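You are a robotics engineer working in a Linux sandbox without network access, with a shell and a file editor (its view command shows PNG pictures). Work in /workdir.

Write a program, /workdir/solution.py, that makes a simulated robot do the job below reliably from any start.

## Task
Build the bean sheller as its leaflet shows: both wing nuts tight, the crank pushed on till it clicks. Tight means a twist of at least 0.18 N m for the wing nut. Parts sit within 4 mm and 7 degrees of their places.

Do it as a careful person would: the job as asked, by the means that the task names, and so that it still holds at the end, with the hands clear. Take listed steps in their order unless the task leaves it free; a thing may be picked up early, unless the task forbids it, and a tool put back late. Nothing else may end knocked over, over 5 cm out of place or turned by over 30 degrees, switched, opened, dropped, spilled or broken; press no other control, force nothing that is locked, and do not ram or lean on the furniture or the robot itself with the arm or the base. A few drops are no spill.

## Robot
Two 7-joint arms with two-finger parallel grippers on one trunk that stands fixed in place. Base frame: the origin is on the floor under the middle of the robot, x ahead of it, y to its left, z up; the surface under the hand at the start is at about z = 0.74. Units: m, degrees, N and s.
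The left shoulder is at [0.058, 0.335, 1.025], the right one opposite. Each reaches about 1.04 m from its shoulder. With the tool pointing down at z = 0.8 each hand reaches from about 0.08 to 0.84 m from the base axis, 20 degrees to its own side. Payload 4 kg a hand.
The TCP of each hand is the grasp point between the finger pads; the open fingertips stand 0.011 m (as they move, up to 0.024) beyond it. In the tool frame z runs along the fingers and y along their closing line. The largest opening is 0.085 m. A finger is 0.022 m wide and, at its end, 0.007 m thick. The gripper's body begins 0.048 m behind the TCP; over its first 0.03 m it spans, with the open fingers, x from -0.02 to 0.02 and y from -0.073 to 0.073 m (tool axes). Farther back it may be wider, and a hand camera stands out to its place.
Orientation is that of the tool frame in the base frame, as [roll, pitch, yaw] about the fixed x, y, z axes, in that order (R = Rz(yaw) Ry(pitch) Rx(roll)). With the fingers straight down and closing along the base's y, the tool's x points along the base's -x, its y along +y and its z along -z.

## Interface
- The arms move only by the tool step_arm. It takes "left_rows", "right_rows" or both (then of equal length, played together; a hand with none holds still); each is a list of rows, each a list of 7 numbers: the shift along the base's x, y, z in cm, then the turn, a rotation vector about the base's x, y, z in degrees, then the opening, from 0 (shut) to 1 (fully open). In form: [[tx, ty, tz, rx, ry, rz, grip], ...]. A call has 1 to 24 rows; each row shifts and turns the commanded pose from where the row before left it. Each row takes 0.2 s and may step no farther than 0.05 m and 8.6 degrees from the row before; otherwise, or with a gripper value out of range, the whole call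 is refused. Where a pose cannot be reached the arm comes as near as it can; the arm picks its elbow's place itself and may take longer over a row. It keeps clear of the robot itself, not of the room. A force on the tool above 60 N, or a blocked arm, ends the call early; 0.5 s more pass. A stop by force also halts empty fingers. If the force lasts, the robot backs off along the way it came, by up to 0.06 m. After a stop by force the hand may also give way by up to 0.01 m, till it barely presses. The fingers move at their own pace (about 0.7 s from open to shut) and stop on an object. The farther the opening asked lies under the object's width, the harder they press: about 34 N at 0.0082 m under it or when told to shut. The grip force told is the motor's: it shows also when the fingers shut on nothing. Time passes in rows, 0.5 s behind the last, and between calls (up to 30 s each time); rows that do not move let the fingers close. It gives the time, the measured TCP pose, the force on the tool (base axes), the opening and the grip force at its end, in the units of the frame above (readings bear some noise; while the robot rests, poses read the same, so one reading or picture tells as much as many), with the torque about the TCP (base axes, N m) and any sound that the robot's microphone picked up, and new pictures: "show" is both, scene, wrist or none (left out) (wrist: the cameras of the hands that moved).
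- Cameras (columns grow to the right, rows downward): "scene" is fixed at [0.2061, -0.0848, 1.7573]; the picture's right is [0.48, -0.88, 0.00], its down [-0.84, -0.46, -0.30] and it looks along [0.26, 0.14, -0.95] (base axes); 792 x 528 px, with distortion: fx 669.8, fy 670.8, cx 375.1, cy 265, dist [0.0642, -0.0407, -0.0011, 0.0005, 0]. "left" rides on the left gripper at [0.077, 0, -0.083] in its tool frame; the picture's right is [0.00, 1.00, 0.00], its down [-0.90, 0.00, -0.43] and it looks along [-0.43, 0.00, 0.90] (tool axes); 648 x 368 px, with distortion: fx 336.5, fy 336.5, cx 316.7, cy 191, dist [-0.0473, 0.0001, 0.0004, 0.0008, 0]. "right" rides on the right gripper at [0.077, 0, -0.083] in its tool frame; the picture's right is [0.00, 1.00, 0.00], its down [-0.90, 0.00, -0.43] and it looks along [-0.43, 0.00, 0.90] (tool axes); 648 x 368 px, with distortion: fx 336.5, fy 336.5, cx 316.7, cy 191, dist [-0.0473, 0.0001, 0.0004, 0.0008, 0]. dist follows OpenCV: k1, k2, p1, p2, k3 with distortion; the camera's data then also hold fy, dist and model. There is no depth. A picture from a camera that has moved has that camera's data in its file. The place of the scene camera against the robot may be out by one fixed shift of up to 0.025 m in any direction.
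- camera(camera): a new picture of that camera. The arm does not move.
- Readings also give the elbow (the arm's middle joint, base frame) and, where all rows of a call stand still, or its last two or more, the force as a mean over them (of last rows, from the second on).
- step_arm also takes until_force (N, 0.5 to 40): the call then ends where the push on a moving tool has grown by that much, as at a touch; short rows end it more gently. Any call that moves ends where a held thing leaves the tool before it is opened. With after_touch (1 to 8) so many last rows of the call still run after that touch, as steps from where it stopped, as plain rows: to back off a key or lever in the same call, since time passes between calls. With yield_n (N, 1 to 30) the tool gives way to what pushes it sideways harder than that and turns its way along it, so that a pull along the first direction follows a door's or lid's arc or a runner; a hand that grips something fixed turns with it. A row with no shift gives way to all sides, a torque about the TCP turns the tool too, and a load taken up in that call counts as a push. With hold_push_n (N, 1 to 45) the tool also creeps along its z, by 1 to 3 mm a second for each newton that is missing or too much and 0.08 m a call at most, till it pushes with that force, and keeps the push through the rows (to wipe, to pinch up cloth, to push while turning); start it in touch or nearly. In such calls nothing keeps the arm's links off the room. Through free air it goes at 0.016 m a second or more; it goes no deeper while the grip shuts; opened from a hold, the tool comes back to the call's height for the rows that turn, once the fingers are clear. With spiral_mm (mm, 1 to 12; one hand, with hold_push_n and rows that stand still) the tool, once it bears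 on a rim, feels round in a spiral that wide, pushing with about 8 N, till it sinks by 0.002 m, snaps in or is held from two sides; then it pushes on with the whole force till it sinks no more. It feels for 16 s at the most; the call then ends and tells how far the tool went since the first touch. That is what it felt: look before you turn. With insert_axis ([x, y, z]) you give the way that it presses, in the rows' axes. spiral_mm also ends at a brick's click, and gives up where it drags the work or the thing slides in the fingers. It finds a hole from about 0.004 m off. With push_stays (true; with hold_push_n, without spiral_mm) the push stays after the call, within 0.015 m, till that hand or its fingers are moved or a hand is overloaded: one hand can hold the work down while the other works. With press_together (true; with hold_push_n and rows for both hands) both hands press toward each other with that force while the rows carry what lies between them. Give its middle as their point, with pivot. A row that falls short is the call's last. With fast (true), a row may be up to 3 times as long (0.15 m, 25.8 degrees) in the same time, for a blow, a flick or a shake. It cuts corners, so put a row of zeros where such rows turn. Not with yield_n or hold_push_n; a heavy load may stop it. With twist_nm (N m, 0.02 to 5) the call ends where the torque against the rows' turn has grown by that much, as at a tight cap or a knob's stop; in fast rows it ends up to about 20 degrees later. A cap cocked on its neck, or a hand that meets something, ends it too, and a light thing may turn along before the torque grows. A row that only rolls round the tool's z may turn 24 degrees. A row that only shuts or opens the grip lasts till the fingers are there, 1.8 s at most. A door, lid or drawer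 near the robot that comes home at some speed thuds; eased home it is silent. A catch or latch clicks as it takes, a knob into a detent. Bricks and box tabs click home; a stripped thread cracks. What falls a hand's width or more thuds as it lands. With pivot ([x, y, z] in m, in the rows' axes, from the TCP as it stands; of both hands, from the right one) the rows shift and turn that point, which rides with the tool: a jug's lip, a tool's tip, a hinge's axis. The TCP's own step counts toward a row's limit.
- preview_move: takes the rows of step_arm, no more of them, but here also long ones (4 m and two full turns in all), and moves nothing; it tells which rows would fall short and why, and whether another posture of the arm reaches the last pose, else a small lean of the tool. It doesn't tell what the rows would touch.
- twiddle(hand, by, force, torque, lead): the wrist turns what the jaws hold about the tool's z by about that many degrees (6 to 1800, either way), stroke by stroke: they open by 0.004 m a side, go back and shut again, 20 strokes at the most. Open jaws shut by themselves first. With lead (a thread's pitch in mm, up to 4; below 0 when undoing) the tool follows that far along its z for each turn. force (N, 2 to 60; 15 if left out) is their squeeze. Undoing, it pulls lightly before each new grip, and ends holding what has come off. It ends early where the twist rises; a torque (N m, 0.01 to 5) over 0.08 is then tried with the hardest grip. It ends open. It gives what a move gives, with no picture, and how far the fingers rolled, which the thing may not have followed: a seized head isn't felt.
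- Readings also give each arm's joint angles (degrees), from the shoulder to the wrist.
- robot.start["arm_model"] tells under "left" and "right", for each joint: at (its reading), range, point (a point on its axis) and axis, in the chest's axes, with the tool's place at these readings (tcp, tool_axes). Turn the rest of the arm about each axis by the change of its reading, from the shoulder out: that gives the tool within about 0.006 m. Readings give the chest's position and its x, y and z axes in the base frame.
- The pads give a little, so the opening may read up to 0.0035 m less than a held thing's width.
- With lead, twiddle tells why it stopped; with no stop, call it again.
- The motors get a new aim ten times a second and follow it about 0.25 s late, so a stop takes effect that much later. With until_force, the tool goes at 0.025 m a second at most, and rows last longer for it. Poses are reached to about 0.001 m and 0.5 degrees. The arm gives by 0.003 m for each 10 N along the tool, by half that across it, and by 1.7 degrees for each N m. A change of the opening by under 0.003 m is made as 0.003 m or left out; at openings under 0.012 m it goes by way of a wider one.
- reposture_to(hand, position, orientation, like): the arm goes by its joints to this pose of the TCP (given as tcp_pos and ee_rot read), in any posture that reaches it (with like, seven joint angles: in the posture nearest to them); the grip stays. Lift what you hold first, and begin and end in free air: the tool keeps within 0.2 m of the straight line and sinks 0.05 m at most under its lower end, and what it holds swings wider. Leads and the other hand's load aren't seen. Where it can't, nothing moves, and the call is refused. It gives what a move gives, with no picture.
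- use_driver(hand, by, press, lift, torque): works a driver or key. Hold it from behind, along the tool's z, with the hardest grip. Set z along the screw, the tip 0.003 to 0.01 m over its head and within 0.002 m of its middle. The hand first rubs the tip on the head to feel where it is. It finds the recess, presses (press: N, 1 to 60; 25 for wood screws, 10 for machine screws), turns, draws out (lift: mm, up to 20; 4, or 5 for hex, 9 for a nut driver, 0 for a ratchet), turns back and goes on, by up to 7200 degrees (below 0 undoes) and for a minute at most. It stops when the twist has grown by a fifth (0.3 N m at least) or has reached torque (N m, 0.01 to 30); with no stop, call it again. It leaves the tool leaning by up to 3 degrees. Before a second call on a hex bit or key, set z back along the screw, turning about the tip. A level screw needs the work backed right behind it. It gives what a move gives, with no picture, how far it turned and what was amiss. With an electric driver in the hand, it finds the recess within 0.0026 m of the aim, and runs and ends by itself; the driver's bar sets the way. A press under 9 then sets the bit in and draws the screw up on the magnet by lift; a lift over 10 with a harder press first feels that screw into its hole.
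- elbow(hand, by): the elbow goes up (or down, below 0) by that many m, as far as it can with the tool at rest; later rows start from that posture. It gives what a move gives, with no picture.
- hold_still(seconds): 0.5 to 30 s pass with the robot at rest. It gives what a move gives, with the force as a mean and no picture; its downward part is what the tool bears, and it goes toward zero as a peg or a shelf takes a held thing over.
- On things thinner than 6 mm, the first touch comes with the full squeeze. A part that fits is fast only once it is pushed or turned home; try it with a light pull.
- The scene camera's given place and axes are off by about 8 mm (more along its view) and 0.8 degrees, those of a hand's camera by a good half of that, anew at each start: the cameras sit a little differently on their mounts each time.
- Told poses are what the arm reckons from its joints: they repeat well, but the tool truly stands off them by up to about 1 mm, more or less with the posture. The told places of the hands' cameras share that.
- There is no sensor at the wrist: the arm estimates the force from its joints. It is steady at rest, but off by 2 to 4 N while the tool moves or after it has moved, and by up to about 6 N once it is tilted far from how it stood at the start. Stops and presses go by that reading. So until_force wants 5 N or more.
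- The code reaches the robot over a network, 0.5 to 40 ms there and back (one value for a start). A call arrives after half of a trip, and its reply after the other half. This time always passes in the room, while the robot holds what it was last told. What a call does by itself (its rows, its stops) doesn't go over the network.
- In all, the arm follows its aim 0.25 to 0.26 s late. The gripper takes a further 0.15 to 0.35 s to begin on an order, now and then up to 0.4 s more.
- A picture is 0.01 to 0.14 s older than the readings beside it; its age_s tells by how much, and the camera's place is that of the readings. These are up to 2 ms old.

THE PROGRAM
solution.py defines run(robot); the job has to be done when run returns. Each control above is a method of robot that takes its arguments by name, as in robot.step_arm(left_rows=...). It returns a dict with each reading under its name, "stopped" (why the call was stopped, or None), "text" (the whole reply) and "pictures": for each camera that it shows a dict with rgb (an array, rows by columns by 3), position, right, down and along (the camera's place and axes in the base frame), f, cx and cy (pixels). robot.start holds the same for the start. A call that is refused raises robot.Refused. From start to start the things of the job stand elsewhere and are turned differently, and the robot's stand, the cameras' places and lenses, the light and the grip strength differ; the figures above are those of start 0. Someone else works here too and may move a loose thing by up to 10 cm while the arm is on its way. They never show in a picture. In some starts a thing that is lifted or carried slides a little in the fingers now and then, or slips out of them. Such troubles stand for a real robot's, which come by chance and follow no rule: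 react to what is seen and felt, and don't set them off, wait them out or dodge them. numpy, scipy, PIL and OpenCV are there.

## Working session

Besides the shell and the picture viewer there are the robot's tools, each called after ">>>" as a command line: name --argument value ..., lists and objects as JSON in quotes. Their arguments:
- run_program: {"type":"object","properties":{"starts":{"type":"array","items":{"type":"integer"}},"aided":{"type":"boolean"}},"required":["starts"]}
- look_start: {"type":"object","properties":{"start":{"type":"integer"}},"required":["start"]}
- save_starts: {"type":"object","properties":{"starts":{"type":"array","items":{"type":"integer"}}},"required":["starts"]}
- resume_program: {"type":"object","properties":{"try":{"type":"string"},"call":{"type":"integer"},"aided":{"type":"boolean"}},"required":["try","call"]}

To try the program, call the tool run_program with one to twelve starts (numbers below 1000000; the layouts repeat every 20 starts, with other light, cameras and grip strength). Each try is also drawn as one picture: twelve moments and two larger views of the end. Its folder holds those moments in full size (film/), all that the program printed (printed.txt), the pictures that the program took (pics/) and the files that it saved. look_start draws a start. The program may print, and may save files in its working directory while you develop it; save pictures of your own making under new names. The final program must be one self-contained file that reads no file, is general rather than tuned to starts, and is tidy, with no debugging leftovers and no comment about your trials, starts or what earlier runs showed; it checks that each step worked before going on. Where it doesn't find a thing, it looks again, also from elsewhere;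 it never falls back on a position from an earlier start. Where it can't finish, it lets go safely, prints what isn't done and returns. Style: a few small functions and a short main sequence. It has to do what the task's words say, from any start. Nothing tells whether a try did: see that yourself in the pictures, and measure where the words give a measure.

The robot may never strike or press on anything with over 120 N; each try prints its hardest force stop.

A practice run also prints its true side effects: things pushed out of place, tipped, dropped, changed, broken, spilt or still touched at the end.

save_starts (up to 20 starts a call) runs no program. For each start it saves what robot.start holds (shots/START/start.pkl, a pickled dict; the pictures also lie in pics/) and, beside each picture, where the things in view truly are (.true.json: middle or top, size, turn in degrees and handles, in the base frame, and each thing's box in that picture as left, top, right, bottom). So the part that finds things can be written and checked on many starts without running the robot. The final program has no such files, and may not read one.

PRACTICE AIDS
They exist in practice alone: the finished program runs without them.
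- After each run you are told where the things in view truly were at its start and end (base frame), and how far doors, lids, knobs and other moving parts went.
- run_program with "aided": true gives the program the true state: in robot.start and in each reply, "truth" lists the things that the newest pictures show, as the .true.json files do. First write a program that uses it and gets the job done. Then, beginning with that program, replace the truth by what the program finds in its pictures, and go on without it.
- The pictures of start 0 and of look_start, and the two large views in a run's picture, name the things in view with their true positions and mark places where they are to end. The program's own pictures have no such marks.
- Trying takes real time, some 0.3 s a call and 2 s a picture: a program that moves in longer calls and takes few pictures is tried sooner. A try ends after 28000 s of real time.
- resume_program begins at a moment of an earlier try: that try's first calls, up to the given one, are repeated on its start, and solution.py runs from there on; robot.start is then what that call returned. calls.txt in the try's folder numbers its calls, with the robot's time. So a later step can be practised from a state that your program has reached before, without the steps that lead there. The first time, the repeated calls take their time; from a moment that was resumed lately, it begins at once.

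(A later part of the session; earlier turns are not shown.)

>>> run_program --starts '[186,191,189,193,195,196,198,199]'

```text
start 186: the program ran to its end; ended at 102 s after 23 calls; force stops 0; side effects: none; picture: runs/040_start186/film.png
truly, at the start (base frame, m): side frame middle [0.673, 0.23, 0.811], turned -90.0 degrees; brass bearing middle [0.656, -0.074, 0.76], turned 163.0 degrees; white bearing middle [0.677, -0.137, 0.767], turned 71.0 degrees; black bearing middle [0.769, -0.186, 0.752], turned 107.0 degrees; red buffer middle [0.638, -0.293, 0.76], turned -90.0 degrees; side frame middle [0.673, 0.29, 0.811], turned -90.0 degrees; brass bearing middle [0.69, -0.252, 0.76], turned -179.0 degrees; white bearing middle [0.767, -0.29, 0.755], turned 36.0 degrees; black bearing middle [0.748, -0.234, 0.752], turned -85.0 degrees; red buffer middle [0.625, -0.13, 0.76], turned -8.0 degrees; black roller middle [0.578, 0.347, 0.772], turned 0.0 degrees; white roller middle [0.508, 0.336, 0.772], turned 0.0 degrees; feed chute middle [0.77, 0.419, 0.774], turned -145.0 degrees; gear guard middle [0.764, 0.318, 0.795], turned -110.0 degrees; top plate middle [0.433, 0.335, 0.765], turned -90.0 degrees; pod pan middle [0.403, 0.135, 0.765], turned -1.0 degrees
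truly, at the end (base frame, m): side frame middle [0.673, 0.23, 0.811], turned -90.0 degrees; brass bearing middle [0.656, -0.074, 0.76], turned 163.0 degrees; white bearing middle [0.677, -0.137, 0.767], turned 71.0 degrees; black bearing middle [0.769, -0.186, 0.752], turned 107.0 degrees; red buffer middle [0.638, -0.293, 0.76], turned -90.0 degrees; side frame middle [0.673, 0.29, 0.811], turned -90.0 degrees; brass bearing middle [0.69, -0.252, 0.76], turned -179.0 degrees; white bearing middle [0.767, -0.29, 0.755], turned 36.0 degrees; black bearing middle [0.748, -0.234, 0.752], turned -85.0 degrees; red buffer middle [0.625, -0.13, 0.76], turned -8.0 degrees; black roller middle [0.578, 0.347, 0.772], turned 0.0 degrees; white roller middle [0.508, 0.336, 0.772], turned 0.0 degrees; feed chute middle [0.77, 0.419, 0.774], turned -145.0 degrees; gear guard middle [0.764, 0.318, 0.795], turned -110.0 degrees; top plate middle [0.433, 0.335, 0.765], turned -90.0 degrees; pod pan middle [0.403, 0.135, 0.765], turned -1.0 degrees
Stopped, because the left camera cannot make out the base. Not done: side frame, side frame, brass bearing, brass bearing, black roller, white bearing, white bearing, white roller, black bearing, black bearing, red buffer, red buffer, pod pan, feed chute, top plate, wing nut, wing nut, gear guard, crank.

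start 191: the program ran to its end; ended at 4126 s after 1562 calls; force stops 0; side effects: none; picture: runs/040_start191/film.png
truly, at the start (base frame, m): side frame middle [0.623, 0.18, 0.811], turned -90.0 degrees; brass bearing middle [0.635, -0.164, 0.76], turned 170.0 degrees; white bearing middle [0.604, -0.271, 0.767], turned -47.0 degrees; black bearing middle [0.657, -0.259, 0.764], turned 18.0 degrees; red buffer middle [0.638, -0.375, 0.76], turned -90.0 degrees; side frame middle [0.623, 0.24, 0.811], turned -90.0 degrees; brass bearing middle [0.696, -0.37, 0.748], turned 8.0 degrees; white bearing middle [0.608, -0.216, 0.767], turned 89.0 degrees; black bearing middle [0.576, -0.315, 0.764], turned -90.0 degrees; red buffer middle [0.598, -0.355, 0.76], turned -73.0 degrees; black roller middle [0.527, 0.297, 0.772], turned 0.0 degrees; white roller middle [0.457, 0.286, 0.772], turned 0.0 degrees; feed chute middle [0.626, 0.385, 0.786], turned -90.0 degrees; gear guard middle [0.787, 0.271, 0.753], turned -156.0 degrees; top plate middle [0.383, 0.285, 0.765], turned -90.0 degrees; pod pan middle [0.382, 0.053, 0.765], turned 95.0 degrees
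truly, at the end (base frame, m): side frame middle [0.555, 0.052, 0.825], turned -90.0 degrees; black bearing middle [0.555, 0.051, 0.865], turned -90.0 degrees; red buffer middle [0.555, 0.051, 0.875], turned -36.0 degrees; side frame middle [0.555, -0.074, 0.825], turned 90.0 degrees; brass bearing middle [0.555, -0.073, 0.814], turned -90.0 degrees; white bearing middle [0.554, -0.074, 0.837], turned -90.0 degrees; black bearing middle [0.554, -0.074, 0.865], turned -90.0 degrees; red buffer middle [0.554, -0.074, 0.875], turned 145.0 degrees; black roller middle [0.555, 0.0, 0.822], turned 0.0 degrees; white roller middle [0.554, -0.01, 0.853], turned 0.0 degrees; feed chute middle [0.507, -0.011, 0.8], turned -90.0 degrees; gear guard middle [0.555, 0.091, 0.821], turned -90.0 degrees; top plate middle [0.554, -0.012, 0.888], turned 90.0 degrees; pod pan middle [0.62, -0.012, 0.779], turned -90.0 degrees; wing nut middle [0.535, -0.073, 0.902], turned -38.0 degrees; wing nut middle [0.575, 0.051, 0.902], turned -47.0 degrees
The wing nut needs another try: the wing nut is not between the fingers as planned.
The bean sheller is built: both wing nuts are tight and the crank has clicked on.

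start 189: the program ran to its end; ended at 4149 s after 1598 calls; force stops 1, the hardest at 128 N; side effects: none; picture: runs/040_start189/film.png
truly, at the start (base frame, m): side frame middle [0.623, 0.28, 0.811], turned -90.0 degrees; brass bearing middle [0.582, -0.116, 0.76], turned -117.0 degrees; white bearing middle [0.708, -0.151, 0.752], turned -21.0 degrees; black bearing middle [0.636, -0.133, 0.764], turned 86.0 degrees; red buffer middle [0.634, -0.176, 0.76], turned 71.0 degrees; side frame middle [0.623, 0.34, 0.811], turned -90.0 degrees; brass bearing middle [0.575, -0.048, 0.76], turned 20.0 degrees; white bearing middle [0.593, -0.232, 0.767], turned -103.0 degrees; black bearing middle [0.728, -0.177, 0.752], turned 29.0 degrees; red buffer middle [0.69, -0.269, 0.748], turned 48.0 degrees; black roller middle [0.527, 0.397, 0.772], turned 0.0 degrees; white roller middle [0.457, 0.386, 0.772], turned 0.0 degrees; feed chute middle [0.73, 0.436, 0.774], turned 42.0 degrees; gear guard middle [0.753, 0.349, 0.762], turned -97.0 degrees; top plate middle [0.383, 0.385, 0.765], turned -90.0 degrees; pod pan middle [0.378, 0.024, 0.765], turned 79.0 degrees
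truly, at the end (base frame, m): side frame middle [0.553, 0.027, 0.825], turned 90.0 degrees; brass bearing middle [0.556, 0.152, 0.814], turned -90.0 degrees; white bearing middle [0.553, 0.026, 0.837], turned 90.0 degrees; black bearing middle [0.555, 0.151, 0.865], turned 90.0 degrees; red buffer middle [0.556, 0.152, 0.876], turned 93.0 degrees; side frame middle [0.555, 0.152, 0.825], turned 90.0 degrees; white bearing middle [0.555, 0.151, 0.837], turned -90.0 degrees; black bearing middle [0.553, 0.026, 0.865], turned -90.0 degrees; red buffer middle [0.554, 0.026, 0.876], turned -134.0 degrees; black roller middle [0.555, 0.1, 0.822], turned -1.0 degrees; white roller middle [0.555, 0.09, 0.853], turned -1.0 degrees; feed chute middle [0.505, 0.089, 0.8], turned -90.0 degrees; gear guard middle [0.554, 0.19, 0.821], turned -90.0 degrees; top plate middle [0.554, 0.089, 0.888], turned -90.0 degrees; pod pan middle [0.62, 0.088, 0.779], turned -90.0 degrees; wing nut middle [0.534, 0.027, 0.902], turned -45.0 degrees
The brass bearing needs another try: the brass bearing is not between the fingers as planned.
The red buffer needs another try: the red buffer has left the fingers.
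The wing nut needs another try: the wing nut is not between the fingers as planned.
The wing nut needs another try: stopped (right hand): the held thing left the tool; the commanded pose is now the measured one.
The gear guard needs another try: stopped in row 6 (left hand): the force on the tool changed by as much as was asked; the commanded pose now lies on the row's line, as far along as the tool got.
The gear guard needs another try: stopped (left hand): the held thing left the tool; the commanded pose is now the measured one.
The bean sheller is built: both wing nuts are tight and the crank has clicked on.

start 193: the program ran to its end; ended at 2706 s after 1171 calls; force stops 0; side effects: none; picture: runs/040_start193/film.png
truly, at the start (base frame, m): side frame middle [0.623, 0.23, 0.811], turned -90.0 degrees; brass bearing middle [0.571, -0.095, 0.76], turned 82.0 degrees; white bearing middle [0.736, -0.19, 0.755], turned -17.0 degrees; black bearing middle [0.689, -0.213, 0.759], turned -45.0 degrees; red buffer middle [0.72, -0.29, 0.748], turned 3.0 degrees; side frame middle [0.623, 0.29, 0.811], turned -90.0 degrees; brass bearing middle [0.621, -0.208, 0.76], turned 27.0 degrees; white bearing middle [0.571, -0.284, 0.767], turned 134.0 degrees; black bearing middle [0.696, -0.325, 0.752], turned -180.0 degrees; red buffer middle [0.63, -0.145, 0.76], turned 143.0 degrees; black roller middle [0.528, 0.347, 0.772], turned 0.0 degrees; white roller middle [0.458, 0.336, 0.772], turned 0.0 degrees; feed chute middle [0.701, 0.37, 0.774], turned 149.0 degrees; gear guard middle [0.574, 0.351, 0.807], turned -5.0 degrees; top plate middle [0.383, 0.335, 0.765], turned -90.0 degrees; pod pan middle [0.498, -0.183, 0.765], turned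 -112.0 degrees
truly, at the end (base frame, m): side frame middle [0.555, 0.102, 0.825], turned -90.0 degrees; black bearing middle [0.555, 0.101, 0.865], turned -90.0 degrees; red buffer middle [0.555, 0.101, 0.875], turned 180.0 degrees; side frame middle [0.555, -0.023, 0.825], turned 89.0 degrees; brass bearing middle [0.554, 0.103, 0.814], turned 90.0 degrees; white bearing middle [0.555, 0.101, 0.837], turned -90.0 degrees; black roller middle [0.555, 0.052, 0.822], turned 0.0 degrees; white roller middle [0.554, 0.039, 0.853], turned -1.0 degrees; feed chute middle [0.506, 0.039, 0.8], turned -90.0 degrees; gear guard middle [0.555, 0.14, 0.821], turned -90.0 degrees; top plate middle [0.554, 0.039, 0.888], turned -90.0 degrees; pod pan middle [0.621, 0.038, 0.779], turned 90.0 degrees; wing nut middle [0.534, -0.023, 0.902], turned 141.0 degrees; wing nut middle [0.574, 0.101, 0.902], turned -43.0 degrees; sheller crank middle [0.554, -0.078, 0.828], turned 0.0 degrees
The bean sheller is built: both wing nuts are tight and the crank has clicked on.

start 195: the program ran to its end; ended at 3105 s after 1263 calls; force stops 0; side effects: none; picture: runs/040_start195/film.png
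truly, at the start (base frame, m): side frame middle [0.523, 0.23, 0.811], turned -90.0 degrees; brass bearing middle [0.527, -0.274, 0.76], turned -1.0 degrees; white bearing middle [0.597, -0.219, 0.755], turned -116.0 degrees; black bearing middle [0.587, -0.294, 0.761], turned 46.0 degrees; red buffer middle [0.538, -0.325, 0.76], turned -90.0 degrees; side frame middle [0.523, 0.29, 0.811], turned -90.0 degrees; brass bearing middle [0.527, -0.225, 0.76], turned 2.0 degrees; white bearing middle [0.484, -0.23, 0.767], turned -104.0 degrees; black bearing middle [0.513, -0.099, 0.764], turned 75.0 degrees; red buffer middle [0.476, -0.325, 0.76], turned -90.0 degrees; black roller middle [0.428, 0.347, 0.772], turned 0.0 degrees; white roller middle [0.358, 0.336, 0.772], turned 0.0 degrees; feed chute middle [0.549, 0.399, 0.786], turned -176.0 degrees; gear guard middle [0.618, 0.351, 0.795], turned 157.0 degrees; top plate middle [0.283, 0.335, 0.765], turned -90.0 degrees; pod pan middle [0.289, 0.161, 0.765], turned -123.0 degrees
truly, at the end (base frame, m): side frame middle [0.454, 0.101, 0.825], turned -88.0 degrees; brass bearing middle [0.454, 0.102, 0.814], turned -88.0 degrees; white bearing middle [0.455, -0.023, 0.837], turned -90.0 degrees; black bearing middle [0.455, -0.023, 0.865], turned 90.0 degrees; red buffer middle [0.454, 0.101, 0.876], turned 90.0 degrees; side frame middle [0.455, -0.024, 0.825], turned 90.0 degrees; brass bearing middle [0.455, -0.024, 0.814], turned -90.0 degrees; white bearing middle [0.454, 0.101, 0.837], turned 91.0 degrees; black bearing middle [0.454, 0.101, 0.865], turned 91.0 degrees; red buffer middle [0.455, -0.023, 0.875], turned 122.0 degrees; black roller middle [0.454, 0.05, 0.822], turned 0.0 degrees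; white roller middle [0.455, 0.039, 0.853], turned 0.0 degrees; feed chute middle [0.405, 0.039, 0.8], turned -90.0 degrees; gear guard middle [0.454, 0.141, 0.821], turned -90.0 degrees; top plate middle [0.454, 0.039, 0.888], turned -91.0 degrees; pod pan middle [0.519, 0.038, 0.779], turned -90.0 degrees
The wing nut needs another try: the wing nut is not between the fingers as planned.
The bean sheller is built: both wing nuts are tight and the crank has clicked on.

start 196: the program ran to its end; ended at 2829 s after 1184 calls; force stops 0; side effects: none; picture: runs/040_start196/film.png
truly, at the start (base frame, m): side frame middle [0.623, 0.28, 0.811], turned -90.0 degrees; brass bearing middle [0.613, -0.038, 0.76], turned -45.0 degrees; white bearing middle [0.7, -0.144, 0.755], turned -42.0 degrees; black bearing middle [0.702, -0.271, 0.752], turned -107.0 degrees; red buffer middle [0.621, -0.251, 0.76], turned -59.0 degrees; side frame middle [0.623, 0.34, 0.811], turned -90.0 degrees; brass bearing middle [0.695, -0.205, 0.748], turned 0.0 degrees; white bearing middle [0.634, -0.106, 0.767], turned -91.0 degrees; black bearing middle [0.587, -0.205, 0.764], turned -27.0 degrees; red buffer middle [0.576, -0.275, 0.76], turned -90.0 degrees; black roller middle [0.528, 0.397, 0.772], turned 0.0 degrees; white roller middle [0.458, 0.386, 0.772], turned 0.0 degrees; feed chute middle [0.626, 0.436, 0.786], turned 11.0 degrees; gear guard middle [0.706, 0.386, 0.795], turned 13.0 degrees; top plate middle [0.383, 0.385, 0.765], turned -90.0 degrees; pod pan middle [0.379, 0.185, 0.765], turned 10.0 degrees
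truly, at the end (base frame, m): side frame middle [0.555, 0.151, 0.825], turned 90.0 degrees; black bearing middle [0.554, 0.15, 0.865], turned -90.0 degrees; red buffer middle [0.555, 0.15, 0.875], turned -148.0 degrees; side frame middle [0.555, 0.027, 0.825], turned 91.0 degrees; white bearing middle [0.554, 0.15, 0.837], turned -90.0 degrees; black roller middle [0.554, 0.1, 0.822], turned 0.0 degrees; white roller middle [0.554, 0.089, 0.853], turned 0.0 degrees; feed chute middle [0.506, 0.089, 0.8], turned -90.0 degrees; gear guard middle [0.554, 0.19, 0.821], turned -90.0 degrees; top plate middle [0.554, 0.088, 0.888], turned -90.0 degrees; pod pan middle [0.62, 0.088, 0.779], turned 90.0 degrees; wing nut middle [0.534, 0.027, 0.902], turned 130.0 degrees; wing nut middle [0.574, 0.151, 0.902], turned -38.0 degrees; sheller crank middle [0.555, -0.028, 0.828], turned 1.0 degrees
The bean sheller is built: both wing nuts are tight and the crank has clicked on.

start 198: the program ran to its end; ended at 2801 s after 1283 calls; force stops 0; side effects: none; picture: runs/040_start198/film.png
truly, at the start (base frame, m): side frame middle [0.523, 0.23, 0.811], turned -90.0 degrees; brass bearing middle [0.528, -0.114, 0.76], turned 12.0 degrees; white bearing middle [0.613, -0.314, 0.755], turned 11.0 degrees; black bearing middle [0.599, -0.187, 0.752], turned 3.0 degrees; red buffer middle [0.538, -0.223, 0.76], turned -41.0 degrees; side frame middle [0.523, 0.29, 0.811], turned -90.0 degrees; brass bearing middle [0.56, -0.302, 0.76], turned 96.0 degrees; white bearing middle [0.476, -0.205, 0.767], turned -90.0 degrees; black bearing middle [0.512, -0.286, 0.764], turned 14.0 degrees; red buffer middle [0.476, -0.325, 0.76], turned -90.0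 degrees; black roller middle [0.427, 0.347, 0.772], turned 0.0 degrees; white roller middle [0.357, 0.336, 0.772], turned 0.0 degrees; feed chute middle [0.611, 0.392, 0.774], turned 120.0 degrees; gear guard middle [0.602, 0.314, 0.795], turned -119.0 degrees; top plate middle [0.283, 0.335, 0.765], turned -90.0 degrees; pod pan middle [0.316, -0.002, 0.765], turned 121.0 degrees
truly, at the end (base frame, m): side frame middle [0.455, 0.102, 0.825], turned -90.0 degrees; brass bearing middle [0.454, -0.022, 0.814], turned -90.0 degrees; white bearing middle [0.454, -0.022, 0.837], turned 89.0 degrees; black bearing middle [0.454, -0.022, 0.865], turned 90.0 degrees; red buffer middle [0.455, -0.022, 0.875], turned 143.0 degrees; side frame middle [0.454, -0.022, 0.825], turned 90.0 degrees; brass bearing middle [0.455, 0.102, 0.814], turned 90.0 degrees; white bearing middle [0.455, 0.101, 0.837], turned 89.0 degrees; black bearing middle [0.455, 0.103, 0.865], turned 89.0 degrees; red buffer middle [0.456, 0.103, 0.876], turned 118.0 degrees; black roller middle [0.454, 0.051, 0.822], turned 0.0 degrees; white roller middle [0.455, 0.041, 0.853], turned -1.0 degrees; feed chute middle [0.406, 0.04, 0.8], turned -90.0 degrees; gear guard middle [0.455, 0.14, 0.821], turned -90.0 degrees; top plate middle [0.455, 0.041, 0.888], turned -90.0 degrees; pod pan middle [0.522, 0.039, 0.779], turned -90.0 degrees
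The pod pan needs another try: the pod pan has left the fingers.
The bean sheller is built: both wing nuts are tight and the crank has clicked on.

start 199: the program ran to its end; ended at 2778 s after 1214 calls; force stops 0; side effects: none; picture: runs/040_start199/film.png
truly, at the start (base frame, m): side frame middle [0.523, 0.13, 0.811], turned -90.0 degrees; brass bearing middle [0.494, -0.187, 0.76], turned -127.0 degrees; white bearing middle [0.542, -0.198, 0.767], turned 176.0 degrees; black bearing middle [0.555, -0.341, 0.764], turned 163.0 degrees; red buffer middle [0.628, -0.323, 0.748], turned 38.0 degrees; side frame middle [0.523, 0.19, 0.811], turned -90.0 degrees; brass bearing middle [0.481, -0.412, 0.76], turned -67.0 degrees; white bearing middle [0.492, -0.309, 0.767], turned 50.0 degrees; black bearing middle [0.559, -0.289, 0.764], turned -41.0 degrees; red buffer middle [0.634, -0.387, 0.748], turned -134.0 degrees; black roller middle [0.427, 0.247, 0.772], turned 0.0 degrees; white roller middle [0.357, 0.236, 0.772], turned 0.0 degrees; feed chute middle [0.526, 0.335, 0.786], turned -90.0 degrees; gear guard middle [0.624, 0.216, 0.795], turned 117.0 degrees; top plate middle [0.283, 0.235, 0.765], turned -90.0 degrees; pod pan middle [0.257, 0.026, 0.765], turned 91.0 degrees
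truly, at the end (base frame, m): side frame middle [0.454, -0.124, 0.825], turned -91.0 degrees; brass bearing middle [0.455, -0.124, 0.814], turned -91.0 degrees; white bearing middle [0.455, -0.124, 0.837], turned 90.0 degrees; black bearing middle [0.455, -0.124, 0.865], turned -90.0 degrees; side frame middle [0.454, 0.002, 0.825], turned -90.0 degrees; brass bearing middle [0.455, 0.002, 0.814], turned -90.0 degrees; white bearing middle [0.455, 0.001, 0.837], turned 90.0 degrees; black roller middle [0.455, -0.051, 0.822], turned 0.0 degrees; white roller middle [0.455, -0.06, 0.853], turned 0.0 degrees; feed chute middle [0.405, -0.062, 0.8], turned -90.0 degrees; gear guard middle [0.454, 0.04, 0.821], turned -90.0 degrees; top plate middle [0.453, -0.06, 0.888], turned 90.0 degrees; pod pan middle [0.521, -0.062, 0.779], turned 90.0 degrees; wing nut middle [0.434, -0.123, 0.902], turned 144.0 degrees; wing nut middle [0.474, 0.001, 0.902], turned -42.0 degrees; sheller crank middle [0.455, -0.177, 0.828], turned 179.0 degrees
The bean sheller is built: both wing nuts are tight and the crank has clicked on.
```

```bash
cd /workdir; cat runs/040_start186/calls.txt | cut -c1-200; ls runs/040_start186/pics; grep -n -i "force\b\|stop" runs/040_start189/calls.txt | grep -v until_force | head -20; head -c 600 runs/040_start189/calls.txt; cat dev/sheet.py
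```

```text
1 1.3 s step_arm
2 2.0 s step_arm
3 17.6 s reposture_to
4 20.3 s reposture_to
5 20.3 s camera
6 22.8 s reposture_to
7 22.8 s camera
8 38.0 s reposture_to
9 38.1 s camera
10 50.8 s reposture_to
11 50.8 s camera
12 55.1 s reposture_to
13 55.1 s camera
14 71.3 s reposture_to
15 72.2 s step_arm
16 72.2 s camera
17 85.1 s reposture_to
18 86.0 s step_arm
19 86.0 s camera
20 93.6 s reposture_to
21 100.4 s reposture_to
22 101.1 s step_arm
23 101.8 s step_arm
000_left.json
000_left.png
000_right.json
000_right.png
000_scene.json
000_scene.png
006_left.json
006_left.png
009_left.json
009_left.png
012_left.json
012_left.png
015_left.json
015_left.png
017_left.json
017_left.png
021_left.json
021_left.png
025_left.json
025_left.png
1 1.3 s step_arm
2 2.0 s step_arm
3 17.7 s reposture_to
4 21.1 s reposture_to
5 21.1 s camera
6 23.6 s reposture_to
7 23.6 s camera
8 38.4 s reposture_to
9 38.4 s camera
10 50.3 s reposture_to
11 50.3 s camera
12 64.8 s reposture_to
13 64.8 s camera
14 67.3 s reposture_to
15 67.3 s camera
16 69.4 s reposture_to
17 71.4 s reposture_to
18 71.4 s camera
19 87.0 s reposture_to
20 87.0 s camera
21 101.6 s reposture_to
22 101.6 s camera
23 104.6 s reposture_to
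24 112.9 s reposture_to
25 121.1 s reposture_to
26 121.1 s camera
27 136.7 s reposture_to
28 136.7 s camera
29 149.3 s reposture_to
30 149.4 import glob,cv2,numpy as np,sys
run,lo,hi,name=sys.argv[1],int(sys.argv[2]),int(sys.argv[3]),sys.argv[4]
num=lambda f:int(f.split('/')[-1].split('_')[0])
F=[f for f in sorted(glob.glob(f'/workdir/runs/{run}/pics/*.png'),key=num) if lo<=num(f)<=hi][:24]
print([num(f) for f in F]);cols=4;s=0.6
ims=[cv2.putText(cv2.resize(cv2.imread(f),None,fx=s,fy=s,interpolation=cv2.INTER_AREA),f.split('/')[-1][:-4],(4,14),0,0.5,(0,255,255),1) for f in F]
while len(ims)%cols: ims.append(ims[0]*0)
cv2.imwrite(name,np.vstack([np.hstack(ims[i:i+cols]) for i in range(0,len(ims),cols)]))
```

```bash
cd /workdir/dev; cat src/30_view.py
```

```text
# ---------------------------------------------------------------- pictures and edge fitting

DIRECTIONS = np.array([(np.cos(a), np.sin(a)) for a in np.arange(8) * np.pi / 8], np.float32)


def packed(values):
    """Values between about -1 and 1 as bytes, to save memory."""
    return np.clip(values * np.float32(100) + np.float32(128.5), 0, 255).astype(np.uint8)


def unpacked(values):
    return (np.float32(values) - 128) / 100


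class View:
    """One picture of a hand camera, freed of lens distortion, with the poses of the camera and of the tool."""

    def __init__(self, picture, tool, mount, opening):
        self.tool, self.mount, self.fingers = tool, mount, fingers(round(opening))
        self.K = np.array([[picture["f"], 0, picture["cx"]], [0, picture.get("fy", picture["f"]), picture["cy"]], [0, 0, 1]])
        self.height, self.width = picture["rgb"].shape[:2]
        dist = np.array(picture.get("dist", np.zeros(5)), float)
        maps = cv2.initUndistortRectifyMap(self.K, dist, None, self.K, (self.width, self.height), cv2.CV_32FC1)
        self.rgb = cv2.remap(np.ascontiguousarray(picture["rgb"]), *maps, cv2.INTER_CUBIC, borderMode=cv2.BORDER_REPLICATE)

    @property
    def camera(self):
        return self.tool @ self.mount

    @property
    def blockers(self):
        return [(self.fingers, self.tool)]

    @cached_property
    def contrast(self):
        """Brightness and two colour differences, in steps of 1 / 32 on a scale where shade counts about as much as light."""
        r, g, b = cv2.split(np.sqrt(cv2.GaussianBlur(self.rgb.astype(np.float32), (0, 0), 0.6) + 8) * 20)
        colour = cv2.GaussianBlur(cv2.merge([(r - g) * 1.6, ((r + g) / 2 - b) * 1.4]), (0, 0), 0.5)
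        return np.int16(np.dstack([(r + g + b) / 3, colour]) * 32)

    @cached_property
    def edge_maps(self):
        """For each of the directions, how much more than its surroundings each pixel looks like an edge across it."""
        gx, gy = (cv2.Sobel(self.contrast, cv2.CV_32F, *order, scale=1 / 256) for order in ((1, 0), (0, 1)))
        xx, xy, yy = (np.einsum("ijk,ijk->ij", a, b) for a, b in ((gx, gx), (gx, gy), (gy, gy)))
        total = xx + yy + 1e-6
        strength = total / (total + 3 + 4 * np.median(total))
        maps = (((xx * c * c + 2 * xy * c * s + yy * s * s) / total) ** 4 * strength for c, s in DIRECTIONS)
        return np.array([packed(cv2.GaussianBlur(m, (0, 0), 0.8) - 0.6 * cv2.blur(m, (13, 13))) for m in maps])

    @cached_property
    def soft_edge_maps(self):
        return np.array([cv2.GaussianBlur(layer, (0, 0), 2) for layer in self.edge_maps])

    @cached_property
    def tints(self):
        """How much each pixel has each tint, from -1 to 1, judged against the bare wood round it."""
        plain = self.outline([(BOARD, pose())]) > self.outline([(BASE, pose()), (EASEL, pose((150, -20, TABLE))), *self.blockers])
        r, g, b = cv2.split(np.log(cv2.GaussianBlur(self.rgb.astype(np.float32), (0, 0), 0.8) + 6))
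        colour = cv2.merge([r - g, g - b, (r + g + b) / 3])
        small, plain = colour[2::4, 2::4], plain[2::4, 2::4]
        wood = np.median(small[plain], axis=0) if plain.sum() > 200 else np.float32([0.12, 0.15, 4.8])
        for _ in range(4):
            bare = plain & (np.abs(small - wood)[..., :2].sum(2) < 0.12)
            change = cv2.GaussianBlur(np.dstack([small - wood, np.ones_like(small[..., 0])]) * bare[..., None], (0, 0), 6)
            wood = wood + change[..., :3] / (change[..., 3:] + 0.1)
        red, yellow, light = cv2.split(colour - cv2.resize(wood, (self.width, self.height)))
        grey = np.minimum((-red - yellow - 0.14) / 0.08, (red + 0.38) / 0.08)
        tints = {"red": (red - 0.3) / 0.15, "green": (-red - 0.35) / 0.1, "yellow": (yellow - 0.17) / 0.1, "steel": grey,
                 "white": np.minimum(grey, light / 0.15), "black": np.minimum(grey, (-light - 0.1) / 0.15)}
        return {name: packed(np.clip(value, -1, 1)) for name, value in tints.items()}

    def outline(self, solids):
        """A mask of the pixels that the solids cover."""
        mask = np.zeros((self.height, self.width), np.uint8)
        for shape, T in solids:
            ahead = apply(inv(self.camera) @ T, shape.corners)[:, 2] > 10
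            pixels = np.clip(self.project(apply(T, shape.corners)) * 16, -2 ** 18, 2 ** 18).astype(np.int32)
            for corners, front in zip(np.split(pixels, shape.starts), np.split(ahead, shape.starts)):
                if front.any():
                    cv2.fillConvexPoly(mask, cv2.convexHull(corners[front]), 1, shift=4)
        return mask

    def gather(self, maps, layers, points, shifts):
        """The values of the packed maps' layers at the points: a row for each point and a column for each shift of it."""
        q, moves = apply(inv(self.camera), points).astype(np.float32), (shifts @ self.camera[:3, :3]).astype(np.float32)
        depth = np.maximum(q[:, 2:] + moves[:, 2], 1)
        u, v = ((q[:, k:k + 1] + moves[:, k]) / depth * float(self.K[k, k]) + float(self.K[k, 2]) for k in (0, 1))
        v = np.clip(v, 0, self.height - 1) + np.float32(layers * self.height).reshape(-1, 1)
        return unpacked(cv2.remap(maps.reshape(-1, self.width), u, v, cv2.INTER_LINEAR, borderValue=128)) if len(points) else u

    def project(self, points):
        q = apply(inv(self.camera), points)
        return q[..., :2] / np.maximum(q[..., 2:], 1) * np.diag(self.K)[:2] + self.K[:2, 2]

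    def rays(self, pixels):
        flat = (np.asarray(pixels, float) - self.K[:2, 2]) / np.diag(self.K)[:2]
        return unit(np.insert(flat, 2, 1, axis=-1) @ self.camera[:3, :3].T)

    def on_level(self, pixels, z):
        eye, rays = self.camera[:3, 3], self.rays(pixels)
        return eye + rays * ((z - eye[2]) / np.minimum(rays[..., 2:], -1e-3))

    def covers(self, pixels, margin=4):
        return np.all((pixels > margin) & (pixels < (self.width - 1 - margin, self.height - 1 - margin)), axis=-1)

    def edge_points(self, shape, T, others=(), crude=False):
        """The points and tangents of the shape's edges that this view should show."""
        eye = self.camera[:3, 3]
        local_eye, rows = apply(inv(T), eye), shape.lines
        facing = np.einsum("nkj,nj->nk", rows[:, 6:12].reshape(-1, 2, 3), unit(local_eye - rows[:, :3]))
        rows = rows[np.where(rows[:, 12] > 0, facing[:, 0] * facing[:, 1] < 0, facing.max(1) > 0.05)]
        rows = rows[self.covers(self.project(apply(T, rows[:, :3])))]
        rows = rows[~shape.hides(rows[:, :3], local_eye)]
        points, tangents = apply(T, rows[:, :3]), rows[:, 3:6] @ T[:3, :3].T
        for other, place in [] if crude else [*others, *self.blockers]:
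            sight, centre = unit(points - eye), apply(place, other.centre) - eye
            near = np.flatnonzero(np.linalg.norm(np.cross(sight, centre), axis=1) < other.radius)
            hidden = near[other.hides(apply(inv(place), points[near]), apply(inv(place), eye))]
            points, tangents = np.delete(points, hidden, 0), np.delete(tangents, hidden, 0)
        return points, tangents

    def shows(self, shape, T, others):
        """Whether most of the shape would be in plain sight at T."""
        whole = self.covers(self.project(apply(T, shape.corners))).all()
        return whole and len(self.edge_points(shape, T, others)[0]) > 0.7 * len(self.edge_points(shape, T, crude=True)[0])

    def across(self, points, tangents):
        """Pixels, edge normals in the picture, and the gradients of the pixel offset along these by the points."""
        pixels = self.project(points)
        along = unit(self.project(points + 0.1 * tangents) - pixels)
        normals = np.c_[-along[:, 1], along[:, 0]]
        q = apply(inv(self.camera), points)
        scaled = normals * np.diag(self.K)[:2] / q[:, 2:]
        return pixels, normals, np.c_[scaled, -np.sum(scaled * q[:, :2], 1) / q[:, 2]] @ self.camera[:3, :3].T

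    def shift_scores(self, points, tangents, reach):
        """How well these edges lie on the picture's, for each shift in the picture by up to so many pixels."""
        pixels, normals, _ = self.across(points, tangents)
        padded, total = np.pad(self.edge_maps, ((0, 0), (reach, reach), (reach, reach)), constant_values=128), np.zeros((2 * reach + 1,) * 2)
        for (x, y), direction in zip(np.round(pixels).astype(int), np.abs(normals @ DIRECTIONS.T).argmax(1)):
            total += padded[direction, y:y + 2 * reach + 1, x:x + 2 * reach + 1]
        return total

    def find_edges(self, pixels, normals, reach):
        """How far along each normal the best edge lies (pixels), and its strength from 0 to 1."""
        steps = np.arange(-reach - 1, reach + 1.01, 0.5)
        grid = (pixels[:, None] + normals[:, None] * steps[:, None]).astype(np.float32)
        side = np.c_[normals[:, 1], -normals[:, 0]][:, None].astype(np.float32)
        profile = sum(cv2.remap(self.contrast, grid + side * s, None, cv2.INTER_LINEAR, borderMode=cv2.BORDER_REPLICATE) / (3 * 32)
                      for s in (-1, 0, 1))
        slope = np.linalg.norm(profile[:, 2:] - profile[:, :-2], axis=2)
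        before, here, after = slope[:, :-2], slope[:, 1:-1], slope[:, 2:]
        strength = here ** 2 / (here ** 2 + 6 ** 2) * ((here >= before) & (here >= after))
        i = np.arange(len(pixels)), np.argmax(strength * np.exp(-0.5 * (steps[2:-2] / (0.7 * reach)) ** 2), axis=1)
        bend = np.minimum(before[i] - 2 * here[i] + after[i], -1e-6)
        return steps[2:-2][i[1]] + np.clip(0.25 * (before[i] - after[i]) / bend, -0.25, 0.25), strength[i]


def edge_terms(view, points, tangents, reach):
    """Points, gradients, pixel offsets and robust weights of the edges found near the given ones."""
    if not len(points):
        return points, points, np.zeros(0), np.zeros(0)
    pixels, normals, gradients = view.across(points, tangents)
    offsets, strength = view.find_edges(pixels, normals, reach)
    return points, gradients, offsets, strength / (1 + (offsets / (0.4 * reach)) ** 2) ** 2


def twist_rows(points, gradients, origin):
    return np.c_[gradients, np.cross(points - origin, gradients)]


def spread(mm, degrees):
    """The stiffness of a prior with these standard deviations (one, or one for each axis)."""
    return 1 / np.r_[np.broadcast_to(mm, 3), np.radians(np.broadcast_to(degrees, 3))] ** 2


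def fit(shape, T, views, others=(), reaches=(6, 6, 4, 4, 3, 2, 2, 2), prior=spread(30, 60), pivot=np.zeros(3)):
    """The pose near T at which the shape's edges lie on those in the views, and the share of them that do."""
    anchor = T = T @ pose(pivot)
    for k, reach in enumerate(reaches):
        if k % 2 == 0:
            seen, seen_at = [view.edge_points(shape, T @ pose(-pivot), others) for view in views], T
        moved = T @ inv(seen_at)
        terms = [edge_terms(view, apply(moved, p), t @ moved[:3, :3].T, reach) for view, (p, t) in zip(views, seen)]
        points, gradients, offsets, weights = map(np.concatenate, zip(*terms))
        J = twist_rows(points, gradients, T[:3, 3])
        JW = J.T * weights * 0.5
        T = twisted(T, np.linalg.solve(JW @ J + np.diag(prior), JW @ offsets + prior * offset(T, anchor)))
    return T @ pose(-pivot), weights.sum() / (len(weights) + 10)


def support(shape, T, views, others=(), shifts=None):
    """How clearly the views show the shape's edges at T; or, more loosely, at each shift of T."""
    total, count = 0, 12
    for view in views:
        points, tangents = view.edge_points(shape, T, others)
        directions = np.abs(view.across(points, tangents)[1] @ DIRECTIONS.T).argmax(1)
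        maps, moves = (view.edge_maps, np.zeros((1, 3))) if shifts is None else (view.soft_edge_maps, shifts)
        total, count = total + view.gather(maps, directions, points, moves).sum(0), count + len(points)
    return (total[0] if shifts is None else total) / count


def locate(shape, trials, shifts, views, others, prior, pivot=np.zeros(3), doubt=0.012):
    """The best fit from the trial poses and their shifts, with its support.

    The first trial is the expected pose; each mm from it counts against a fit by doubt.
    """
    scores = np.array([support(shape, T, views, others, shifts) for T in trials]) - doubt / 3 * np.linalg.norm(shifts, axis=1)
    starts = [trials[0], *(shifted(trials[k], shifts[scores[k].argmax()]) for k in np.argsort(-scores.max(1))[:3])]
    fits = [fit(shape, T, views, others, (5, 4, 3, 3, 2, 2), prior, pivot)[0] for T in starts]
    supports = np.array([support(shape, T, views, others) for T in fits])
    best = np.argmax(supports - [doubt * np.linalg.norm(apply(T - trials[0], shape.corners), axis=1).mean() for T in fits])
    return fits[best], supports[best]


def shift_terms(views, shape, poses, reach):
    """Like edge_terms for each view, but from the one shift in the picture that suits all these views best."""
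    edges = [view.edge_points(shape, T) for view, T in zip(views, poses)]
    scores = sum(view.shift_scores(*seen, reach) for view, seen in zip(views, edges))
    shift = np.array(np.unravel_index(scores.argmax(), scores.shape))[::-1] - reach
    across = [view.across(*seen) for view, seen in zip(views, edges)]
    return [(points, gradients, normals @ shift, np.full(len(points), 0.3)) for (points, _), (_, normals, gradients) in zip(edges, across)]


def calibrate(T, views, reaches=(40, 12, 8, 6, 5, 4, 4, 3, 3, 3, 2, 2, 2, 2)):
    """Fits the base, near T, together with the mount of the camera that took the views; corrects that mount in place."""
    mount, anchor, nominal = views[0].mount, T, views[0].mount.copy()
    stiffness = np.r_[spread((30, 30, 5), (0.05, 0.05, 5)), spread(5, 0.6)]
    for reach in reaches:
        if reach > 6:
            base = [shift_terms([view], BASE, [T], reach)[0] for view in views]
            tips = [shift_terms(views, pad, [view.tool for view in views], reach) for pad in OPEN_PADS]
        else:
            base = [edge_terms(view, *view.edge_points(BASE, T), reach) for view in views]
            tips = [[edge_terms(view, *view.edge_points(pad, view.tool), reach) for view in views] for pad in OPEN_PADS]
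        H, g = np.diag(stiffness), stiffness * np.r_[offset(T, anchor), offset(mount, nominal)]
        for terms in [base, *tips]:
            for view, (points, gradients, offsets, weights) in zip(views, terms):
                by_camera = twist_rows(points, gradients, view.camera[:3, 3]) @ np.kron(np.eye(2), view.tool[:3, :3])
                J = np.c_[twist_rows(points, gradients, T[:3, 3]) * (terms is base), -by_camera]
                JW = J.T * weights * (0.2 if terms is base else 0.4 / len(views))
                H, g = H + JW @ J, g + JW @ offsets
        step = np.linalg.solve(H, g)
        T, mount[:] = twisted(T, step[:6]), twisted(mount, step[6:])
    return T, np.concatenate([weights for *_, weights in base]).mean()
```

```bash
cd /workdir/dev; cat src/50_arm.py
```

```text
# ---------------------------------------------------------------- moving an arm

class Snag(Exception):
    """A step did not work."""


def hand_at(T, opening):
    return [(fingers(round(opening)), T), (HAND, T)]


RISES = (0, 25, 50, 80, 115, 155, 200, 250)
DETOURS = [(-130, y, 290) for y in (0, 250, -250)] + [(0, y, 330) for y in (0, 250, -250)]
LINK_RADII = np.repeat([65, 50], [10, 2])
MAST = (-45, 0, 850)


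def links(shoulder, elbows, wrist, tool):
    """Points along the upper arm, the forearm and the wrist, for each elbow place."""
    t = np.linspace(0, 1, 6)[1:, None, None]
    return np.concatenate([shoulder + t * (elbows - shoulder), elbows + t * (wrist - elbows),
                           wrist + t[:2] * (tool - wrist) + 0 * elbows])


class Arm:
    """One arm with its hand and camera. While it has a load, hold is that part's pose in the tool's frame."""

    def __init__(self, bench, name):
        self.bench, self.robot, self.name = bench, bench.robot, name
        self.side = 1 if name == "left" else -1
        self.chain = Chain(bench.robot.start["arm_model"][name], bench.robot.start["chest position"])
        self.mount, self.opening, self.load, self.hold = CAMERA.copy(), WIDEST, None, None
        self.snags, self.clicked = [], False

    def read(self, what):
        return np.array(self.bench.reading[f"{self.name}_{what}"])

    @property
    def tool(self):
        return self.chain.frame @ pose(self.read("tcp_pos") * 1000, Rotation.from_euler("xyz", self.read("ee_rot"), degrees=True).as_matrix())

    @property
    def joints(self):
        return self.read("joint angles")

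    @property
    def width(self):
        return float(self.read("gripper_width")) * 1000

    @property
    def force(self):
        return self.chain.frame[:3, :3] @ self.read("ft_force")

    @property
    def twist(self):
        """The torque against a turn about the tool's axis, in N m."""
        return -self.tool[:3, 2] @ self.chain.frame[:3, :3] @ self.read("wrist_torque")

    @property
    def carried(self):
        return self.tool @ self.hold

    @property
    def pinching(self):
        return self.width > self.opening + 1.7

    @property
    def other(self):
        return next(arm for arm in self.bench.arms if arm is not self)

    @property
    def home(self):
        return self.chain.frame @ pose((330, self.side * 370, 1080), turn(Z, -self.side * 20) @ DOWN)

    def body(self, T):
        """The hand, with what it holds, at the tool pose T."""
        return hand_at(T, self.width) + ([(self.load.kind.shape, T @ self.hold)] if self.load else [])

    def look(self):
        return View(self.robot.camera(camera=self.name)["pictures"][self.name], self.tool, self.mount, self.width)

    def play(self, twists, **options):
        """Plays a row for each twist; tells why it was stopped, if it was."""
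        to_base = self.chain.frame[:3, :3].T
        rows = [np.r_[to_base @ twist[:3] / 10, np.degrees(to_base @ twist[3:]), self.opening / WIDEST].tolist() for twist in twists]
        for first in range(0, len(rows), 24):
            reading = self.bench.reading = self.robot.step_arm(**{f"{self.name}_rows": rows[first:first + 24]}, **options)
            self.clicked |= bool(re.search("heard.*(snap|click)", reading["text"]))
            if self.load and not self.pinching:
                raise Snag(f"the {self.load.kind.name} has left the fingers")
            if reading["stopped"] and (self.load or "left the tool" not in reading["stopped"]):
                return reading["stopped"]
        return None

    def step(self, target, mm=40, degrees=8, **options):
        """Goes straight to the target by at most so much a row; tells why it was stopped, if it was."""
        distance, angle = apart(self.tool, target)
        count = int(np.ceil(max(distance / mm, angle / degrees, 1)))
        return self.play([offset(self.tool, target) / count] * count + [np.zeros(6)], **options)

    def shove(self, by):
        """Shifts the tool's aim, however far the arm has given under a load."""
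        self.play([np.r_[by, 0, 0, 0], np.zeros(6)])

    def roll(self, degrees, rate, sink=0, **options):
        """Turns the tool about its own axis by at most rate degrees a row; tells why it was stopped, if it was."""
        count, axis = int(np.ceil(abs(degrees) / rate)), self.tool[:3, 2]
        return self.play([np.r_[axis * sink, axis * np.radians(degrees)] / count] * count + [np.zeros(6)], **options)

    def carry(self, goal, mm, **options):
        return self.step(goal @ inv(self.hold), mm, **options)

    def move(self, target, mm=30, **options):
        for _ in range(3):
            if stopped := self.step(target, mm, **options):
                raise Snag(stopped)
            if apart(self.tool, target)[0] < 4:
                return
        raise Snag(f"the {self.name} hand fell short")

    def relax(self):
        """Gives way to whatever presses on the tool."""
        last = np.inf
        while 7 < (push := np.linalg.norm(self.force)) < last - 1:
            self.shove(self.force * min(0.25, 5 / push))
            last = push

    def settle(self, target):
        """Takes up what the joints' play has left of the way to the target."""
        for _ in range(4):
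            if np.any(np.array(apart(self.tool, target)) > (0.2, 0.15)):
                self.move(target)

    def grip(self, opening):
        self.opening = float(np.clip(opening, 0, WIDEST))
        self.play([np.zeros(6)])

    def reposture(self, joints, halvings=3):
        """Goes to these joint angles; by halves if the robot will not do it in one go."""
        T = inv(self.chain.frame) @ self.chain.forward(joints)[0]
        try:
            self.bench.reading = self.robot.reposture_to(hand=self.name, position=(T[:3, 3] / 1000).tolist(), like=joints.tolist(),
                                                         orientation=Rotation.from_matrix(T[:3, :3]).as_euler("xyz", degrees=True).tolist())
        except self.robot.Refused as refusal:
            note("refused", halvings, self.joints.round(), joints.round())  # dev
            if not halvings:
                raise Snag(str(refusal)) from None
            for stage in ((self.joints + joints) / 2, joints):
                self.reposture(stage, halvings - 1)
        if self.bench.reading["stopped"]:
            raise Snag(self.bench.reading["stopped"])

    def swing(self, postures):
        """Turns the joints evenly from posture to posture; goes back the way it came if it cannot get through."""
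        passed = [self.joints]
        try:
            for end in postures:
                for joints in self.chain.stages(passed[-1], end):
                    self.reposture(joints)
                    passed.append(joints)
        except Snag:
            for joints in passed[::-1]:
                with suppress(Snag):
                    self.reposture(joints)
            raise

    def link_room(self, elbows, T):
        """The gap between the arm's links and the camera's mast, the other arm at its home or large things, for each elbow place."""
        points = links(apply(self.chain.frame, self.chain.shoulder), elbows, backed(T, self.chain.hand)[:3, 3], T[:3, 3])
        feet = [self.other.home[:3, 3], *apply(self.chain.frame, [self.other.chain.shoulder, MAST])]
        gaps = [np.linalg.norm(points - foot - np.clip(points[..., 2:] - foot[2], 0, height) * Z, axis=2) - radius
                for foot, height, radius in zip(feet, (400, 400, 900), (70, 60, 55))]
        gaps += [shape.distance(apply(inv(place), points.reshape(-1, 3))).reshape(points.shape[:2]) for shape, place in self.bench.tall()]
        return np.min(gaps - LINK_RADII[:, None], axis=(0, 1))

    def reach(self, poses):
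        """The cost of the best posture that serves for all these poses, and its joint angles at the first of them."""
        across = np.max(-self.side * apply(inv(self.chain.frame) @ poses[0], [0 * Z, -self.chain.hand * Z])[:, 1])
        cost, first = np.tile((SWINGS / 50) ** 2, 4) + (max(0, across - 80) / 60) ** 2, None
        for T in poses:
            if (fan := self.chain.postures(T)) is None:
                return np.inf, None
            q, room = fan[0], np.tile(self.link_room(fan[1], T), 4)
            first = q if first is None else first
            margins = np.c_[(self.chain.slack(q) - 5) / 20, (q[:, 3] - 16) / 25, (np.abs(q[:, 5]) - 8) / 20, room / 40]
            cost = cost + (4 * np.maximum(0, 1 - margins) ** 2).sum(1) / len(poses)
            cost[(margins.min(1) < 0) | (np.abs(q - first).max(1) > 120)] = np.inf
        cost = cost + np.abs(first - self.joints) @ (1, 1, 1, 1, 2, 2, 0.5) / 400 + (np.maximum(0, np.abs(first[:, 0]) - 105) / 15) ** 2
        return cost.min(), first[np.argmin(cost)] if np.isfinite(cost.min()) else None

    def wariness(self, T):
        """The cost of trying again a tool pose at which this arm has met a snag."""
        return 4 * sum(np.all(np.array(apart(T, snag)) < (25, 25)) for snag in self.snags)

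    def clear_swing(self, start, end, solids):
        """Whether the hand and the links stay clear while the joints turn evenly from start to end; a wide swing needs more room."""
        angle = np.abs(end - start).max()
        for share in np.linspace(0, 1, 3 + int(angle / 3))[1:-1]:
            (T, points, _), gap = self.chain.forward(start + share * (end - start)), 13 + angle / 10 * np.sin(np.pi * share) ** 2
            if (inv(self.chain.frame) @ T)[0, 3] < 80 or clearance(self.body(T), solids, gap) < gap or self.link_room(points[3:4], T)[0] < -10:
                return False
        return True

    def raised(self, start, joints, solids, way, turning=np.zeros(3)):
        """Poses that way from the start and well clear of the solids, with their distances and joint angles; drawn in where out of reach."""
        slack = min(2, self.chain.slack(joints) - 1)
        for height in RISES:
            T = twisted(start, np.r_[way, turning / RISES[-1]] * height)
            span = backed(T, self.chain.hand)[:3, 3] - apply(self.chain.frame, self.chain.shoulder)
            excess = np.linalg.norm(span[:2]) - np.sqrt((0.987 * (self.chain.upper + self.chain.fore)) ** 2 - span[2] ** 2)
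            T = shifted(T, -unit(span * (1, 1, 0)) * np.clip(excess, 0, height))
            joints, gap = self.chain.follow(joints, T), clearance(self.body(T), solids, 14)
            reached, points, _ = self.chain.forward(joints)
            cramped = gap < -1.5 or self.link_room(points[3:4], T)[0] < -25
            if height and (cramped or self.chain.slack(joints) < slack or apart(reached, T)[0] > 1):
                return
            if gap >= 14:
                yield height, T, joints

    def exits(self, T, joints, solids):
        """The raised poses straight above T and, at more cost, those back along leaning fingers; else slantwise ones."""
        back = self.raised(T, joints, solids, -T[:3, 2]) if T[2, 2] > -0.95 else ()
        plain = [*self.raised(T, joints, solids, Z), *((height + 100, *rest) for height, *rest in back if height)]
        return plain or [way for aside in (-X, Y, -Y) for way in self.raised(T, joints, solids, unit(Z + aside / 2))]

    def escapes(self, solids):
        """Exits from a tight spot: as far as the hand can rise to each side while it turns upright."""
        turning = rotvec(upright(-self.tool[:3, 2]))
        return [way for aside in (0 * X, -X, X, Y, -Y) for way in [*self.raised(self.tool, self.joints, solids, unit(Z + aside / 2), turning)][-1:]]

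    def route(self, target, joints, beside=()):
        """A clear way to the target: a pose to rise to, then joint angles to swing through."""
        solids = [*self.bench.solids(), *beside]
        arrivals = self.exits(target, joints, solids)
        return self.bridge(self.exits(self.tool, self.joints, solids), arrivals, solids) or self.bridge(self.escapes(solids), arrivals, solids)

    def bridge(self, departures, arrivals, solids):
        """The lowest clear way from one of the departures to one of the arrivals; above all loose parts if it can be."""
        ways = sorted(itertools.product(departures, arrivals), key=lambda way: way[0][0] + way[1][0] + max(way[0][0], way[1][0]))
        for obstacles, ((_, up, first), (*_, last)) in itertools.product((self.bench.halos() + solids, solids), ways):
            if self.clear_swing(first, last, obstacles):
                return up, [last]
        for ((_, up, first), (*_, last)), point in itertools.product(ways[::-5], DETOURS):
            via = self.chain.follow((first + last) / 2, pose(point, self.chain.forward((first + last) / 2)[0][:3, :3]))
            if self.chain.slack(via) > 2 and self.clear_swing(first, via, solids) and self.clear_swing(via, last, solids):
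                return up, [via, last]
        return None

    def travel(self, target, joints=None, alone=True):
        """Goes to the target by a clear way; the other arm makes room first, if this one is to work alone."""
        joints = self.reach([target])[1] if joints is None else joints
        if joints is None or not (way := self.route(target, joints, () if alone else self.other.body(self.other.tool))):
            raise Snag(f"no clear way for the {self.name} hand")
        if alone:
            self.other.park()
        if apart(self.tool, way[0])[0] > 1:
            self.move(way[0])
        self.swing(way[1])
        if apart(self.tool, target)[0] > 3:
            self.move(target)

    def look_at(self, point, distance, yaw=0, lean=0):
        """A view of the point from about that distance and side, or as near to that as the arm can get."""
        changes = itertools.product((0, 40, -40, 90), (0, 20, -20, 45, -45), (0, -12, 12, -25))
        for further, swung, leant in sorted(changes, key=lambda c: abs(c[0]) / 2 + abs(c[1]) + 1.5 * abs(c[2])):
            R = turn(Z, yaw + swung) @ turn(Y, lean + leant) @ DOWN
            T = pose(point - R @ (CAMERA[:3, 3] + (distance + further) * unit(np.array([-0.33, 0, 0.94]))), R)
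            cost, joints = self.reach([T])
            if cost < 7 and clearance(self.body(T), self.bench.solids(), 15) >= 15 and self.route(T, joints):
                self.travel(T, joints)
                return self.look()
        raise Snag(f"the {self.name} hand cannot get a view")

    def park(self):
        if apart(self.tool, self.home)[0] > 8:
            self.travel(self.home, alone=False)
```

```bash
cd /workdir/dev; python3 sheet.py 040_start186 1 30 /tmp/a.png; cat ../runs/040_start186/pics/009_left.json; ls ../runs/040_start189; cat ../runs/040_start189/printed.txt; cat tools.py | head -60
```

```text
[6, 9, 12, 15, 17, 21, 25]
{"position": [0.5009, 0.0902, 1.0705], "right": [0.3439, 0.939, 0.0004], "down": [0.8073, -0.2959, 0.5106], "along": [0.4796, -0.1754, -0.8598], "f": 336.5, "cx": 316.7, "cy": 191.0, "fy": 336.5, "dist": [-0.0473, 0.0001, 0.0004, 0.0008, 0], "model": "radial", "age_s": 0.106}calls.txt
film
film.png
pics
printed.txt
solution.py
The brass bearing needs another try: the brass bearing is not between the fingers as planned.
The red buffer needs another try: the red buffer has left the fingers.
The wing nut needs another try: the wing nut is not between the fingers as planned.
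The wing nut needs another try: stopped (right hand): the held thing left the tool; the commanded pose is now the measured one.
The gear guard needs another try: stopped in row 6 (left hand): the force on the tool changed by as much as was asked; the commanded pose now lies on the row's line, as far along as the tool got.
The gear guard needs another try: stopped (left hand): the held thing left the tool; the commanded pose is now the measured one.
The bean sheller is built: both wing nuts are tight and the crank has clicked on.
import json,glob,os,pickle,time
from PIL import Image
import numpy as np,cv2
np.set_printoptions(precision=2,suppress=True,linewidth=170)
def loadpic(png):
    c=json.load(open(png[:-4]+'.json')); c['rgb']=np.array(Image.open(png).convert('RGB')); return c
def overlay(view,items,size=400,pad=12,others=(),crop=None,draw=True):
    P=[view.project(view.edge_points(s,T,others)[0]) for s,T in items]
    A=np.concatenate(P)
    if len(A)==0: return np.zeros((size,size,3),np.uint8)
    c=(A.min(0)+A.max(0))/2;r=(A.max(0)-A.min(0)).max()/2+pad
    if crop is not None: c,r=np.array(crop[:2],float),crop[2]
    k=size/(2*r)
    M=np.array([[-k,0,size/2+k*c[0]],[0,-k,size/2+k*c[1]]])
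    im=cv2.warpAffine(view.rgb,M,(size,size),flags=cv2.INTER_CUBIC)
    im=(255*(im/255.)**0.8).astype(np.uint8)
    if draw:
      for p in A@M[:,:2].T+M[:,2]: cv2.circle(im,(int(round(p[0]*8)),int(round(p[1]*8))),7,(255,0,255),-1,cv2.LINE_AA,3)
    return im
def sheet(ims,out='/workdir/pics/a.png',cols=4):
    h=max(i.shape[0] for i in ims);w=max(i.shape[1] for i in ims)
    W=np.zeros((h*((len(ims)+cols-1)//cols),w*min(cols,len(ims)),3),np.uint8)
    for i,im in enumerate(ims): W[i//cols*h:i//cols*h+im.shape[0],i%cols*w:i%cols*w+im.shape[1]]=im
    Image.fromarray(W).save(out)
def src(*names,g=None):
    for n in names:
        for f in sorted(glob.glob(f'/workdir/dev/src/{n}*.py')): exec(compile(open(f).read(),f,'exec'),g)
```

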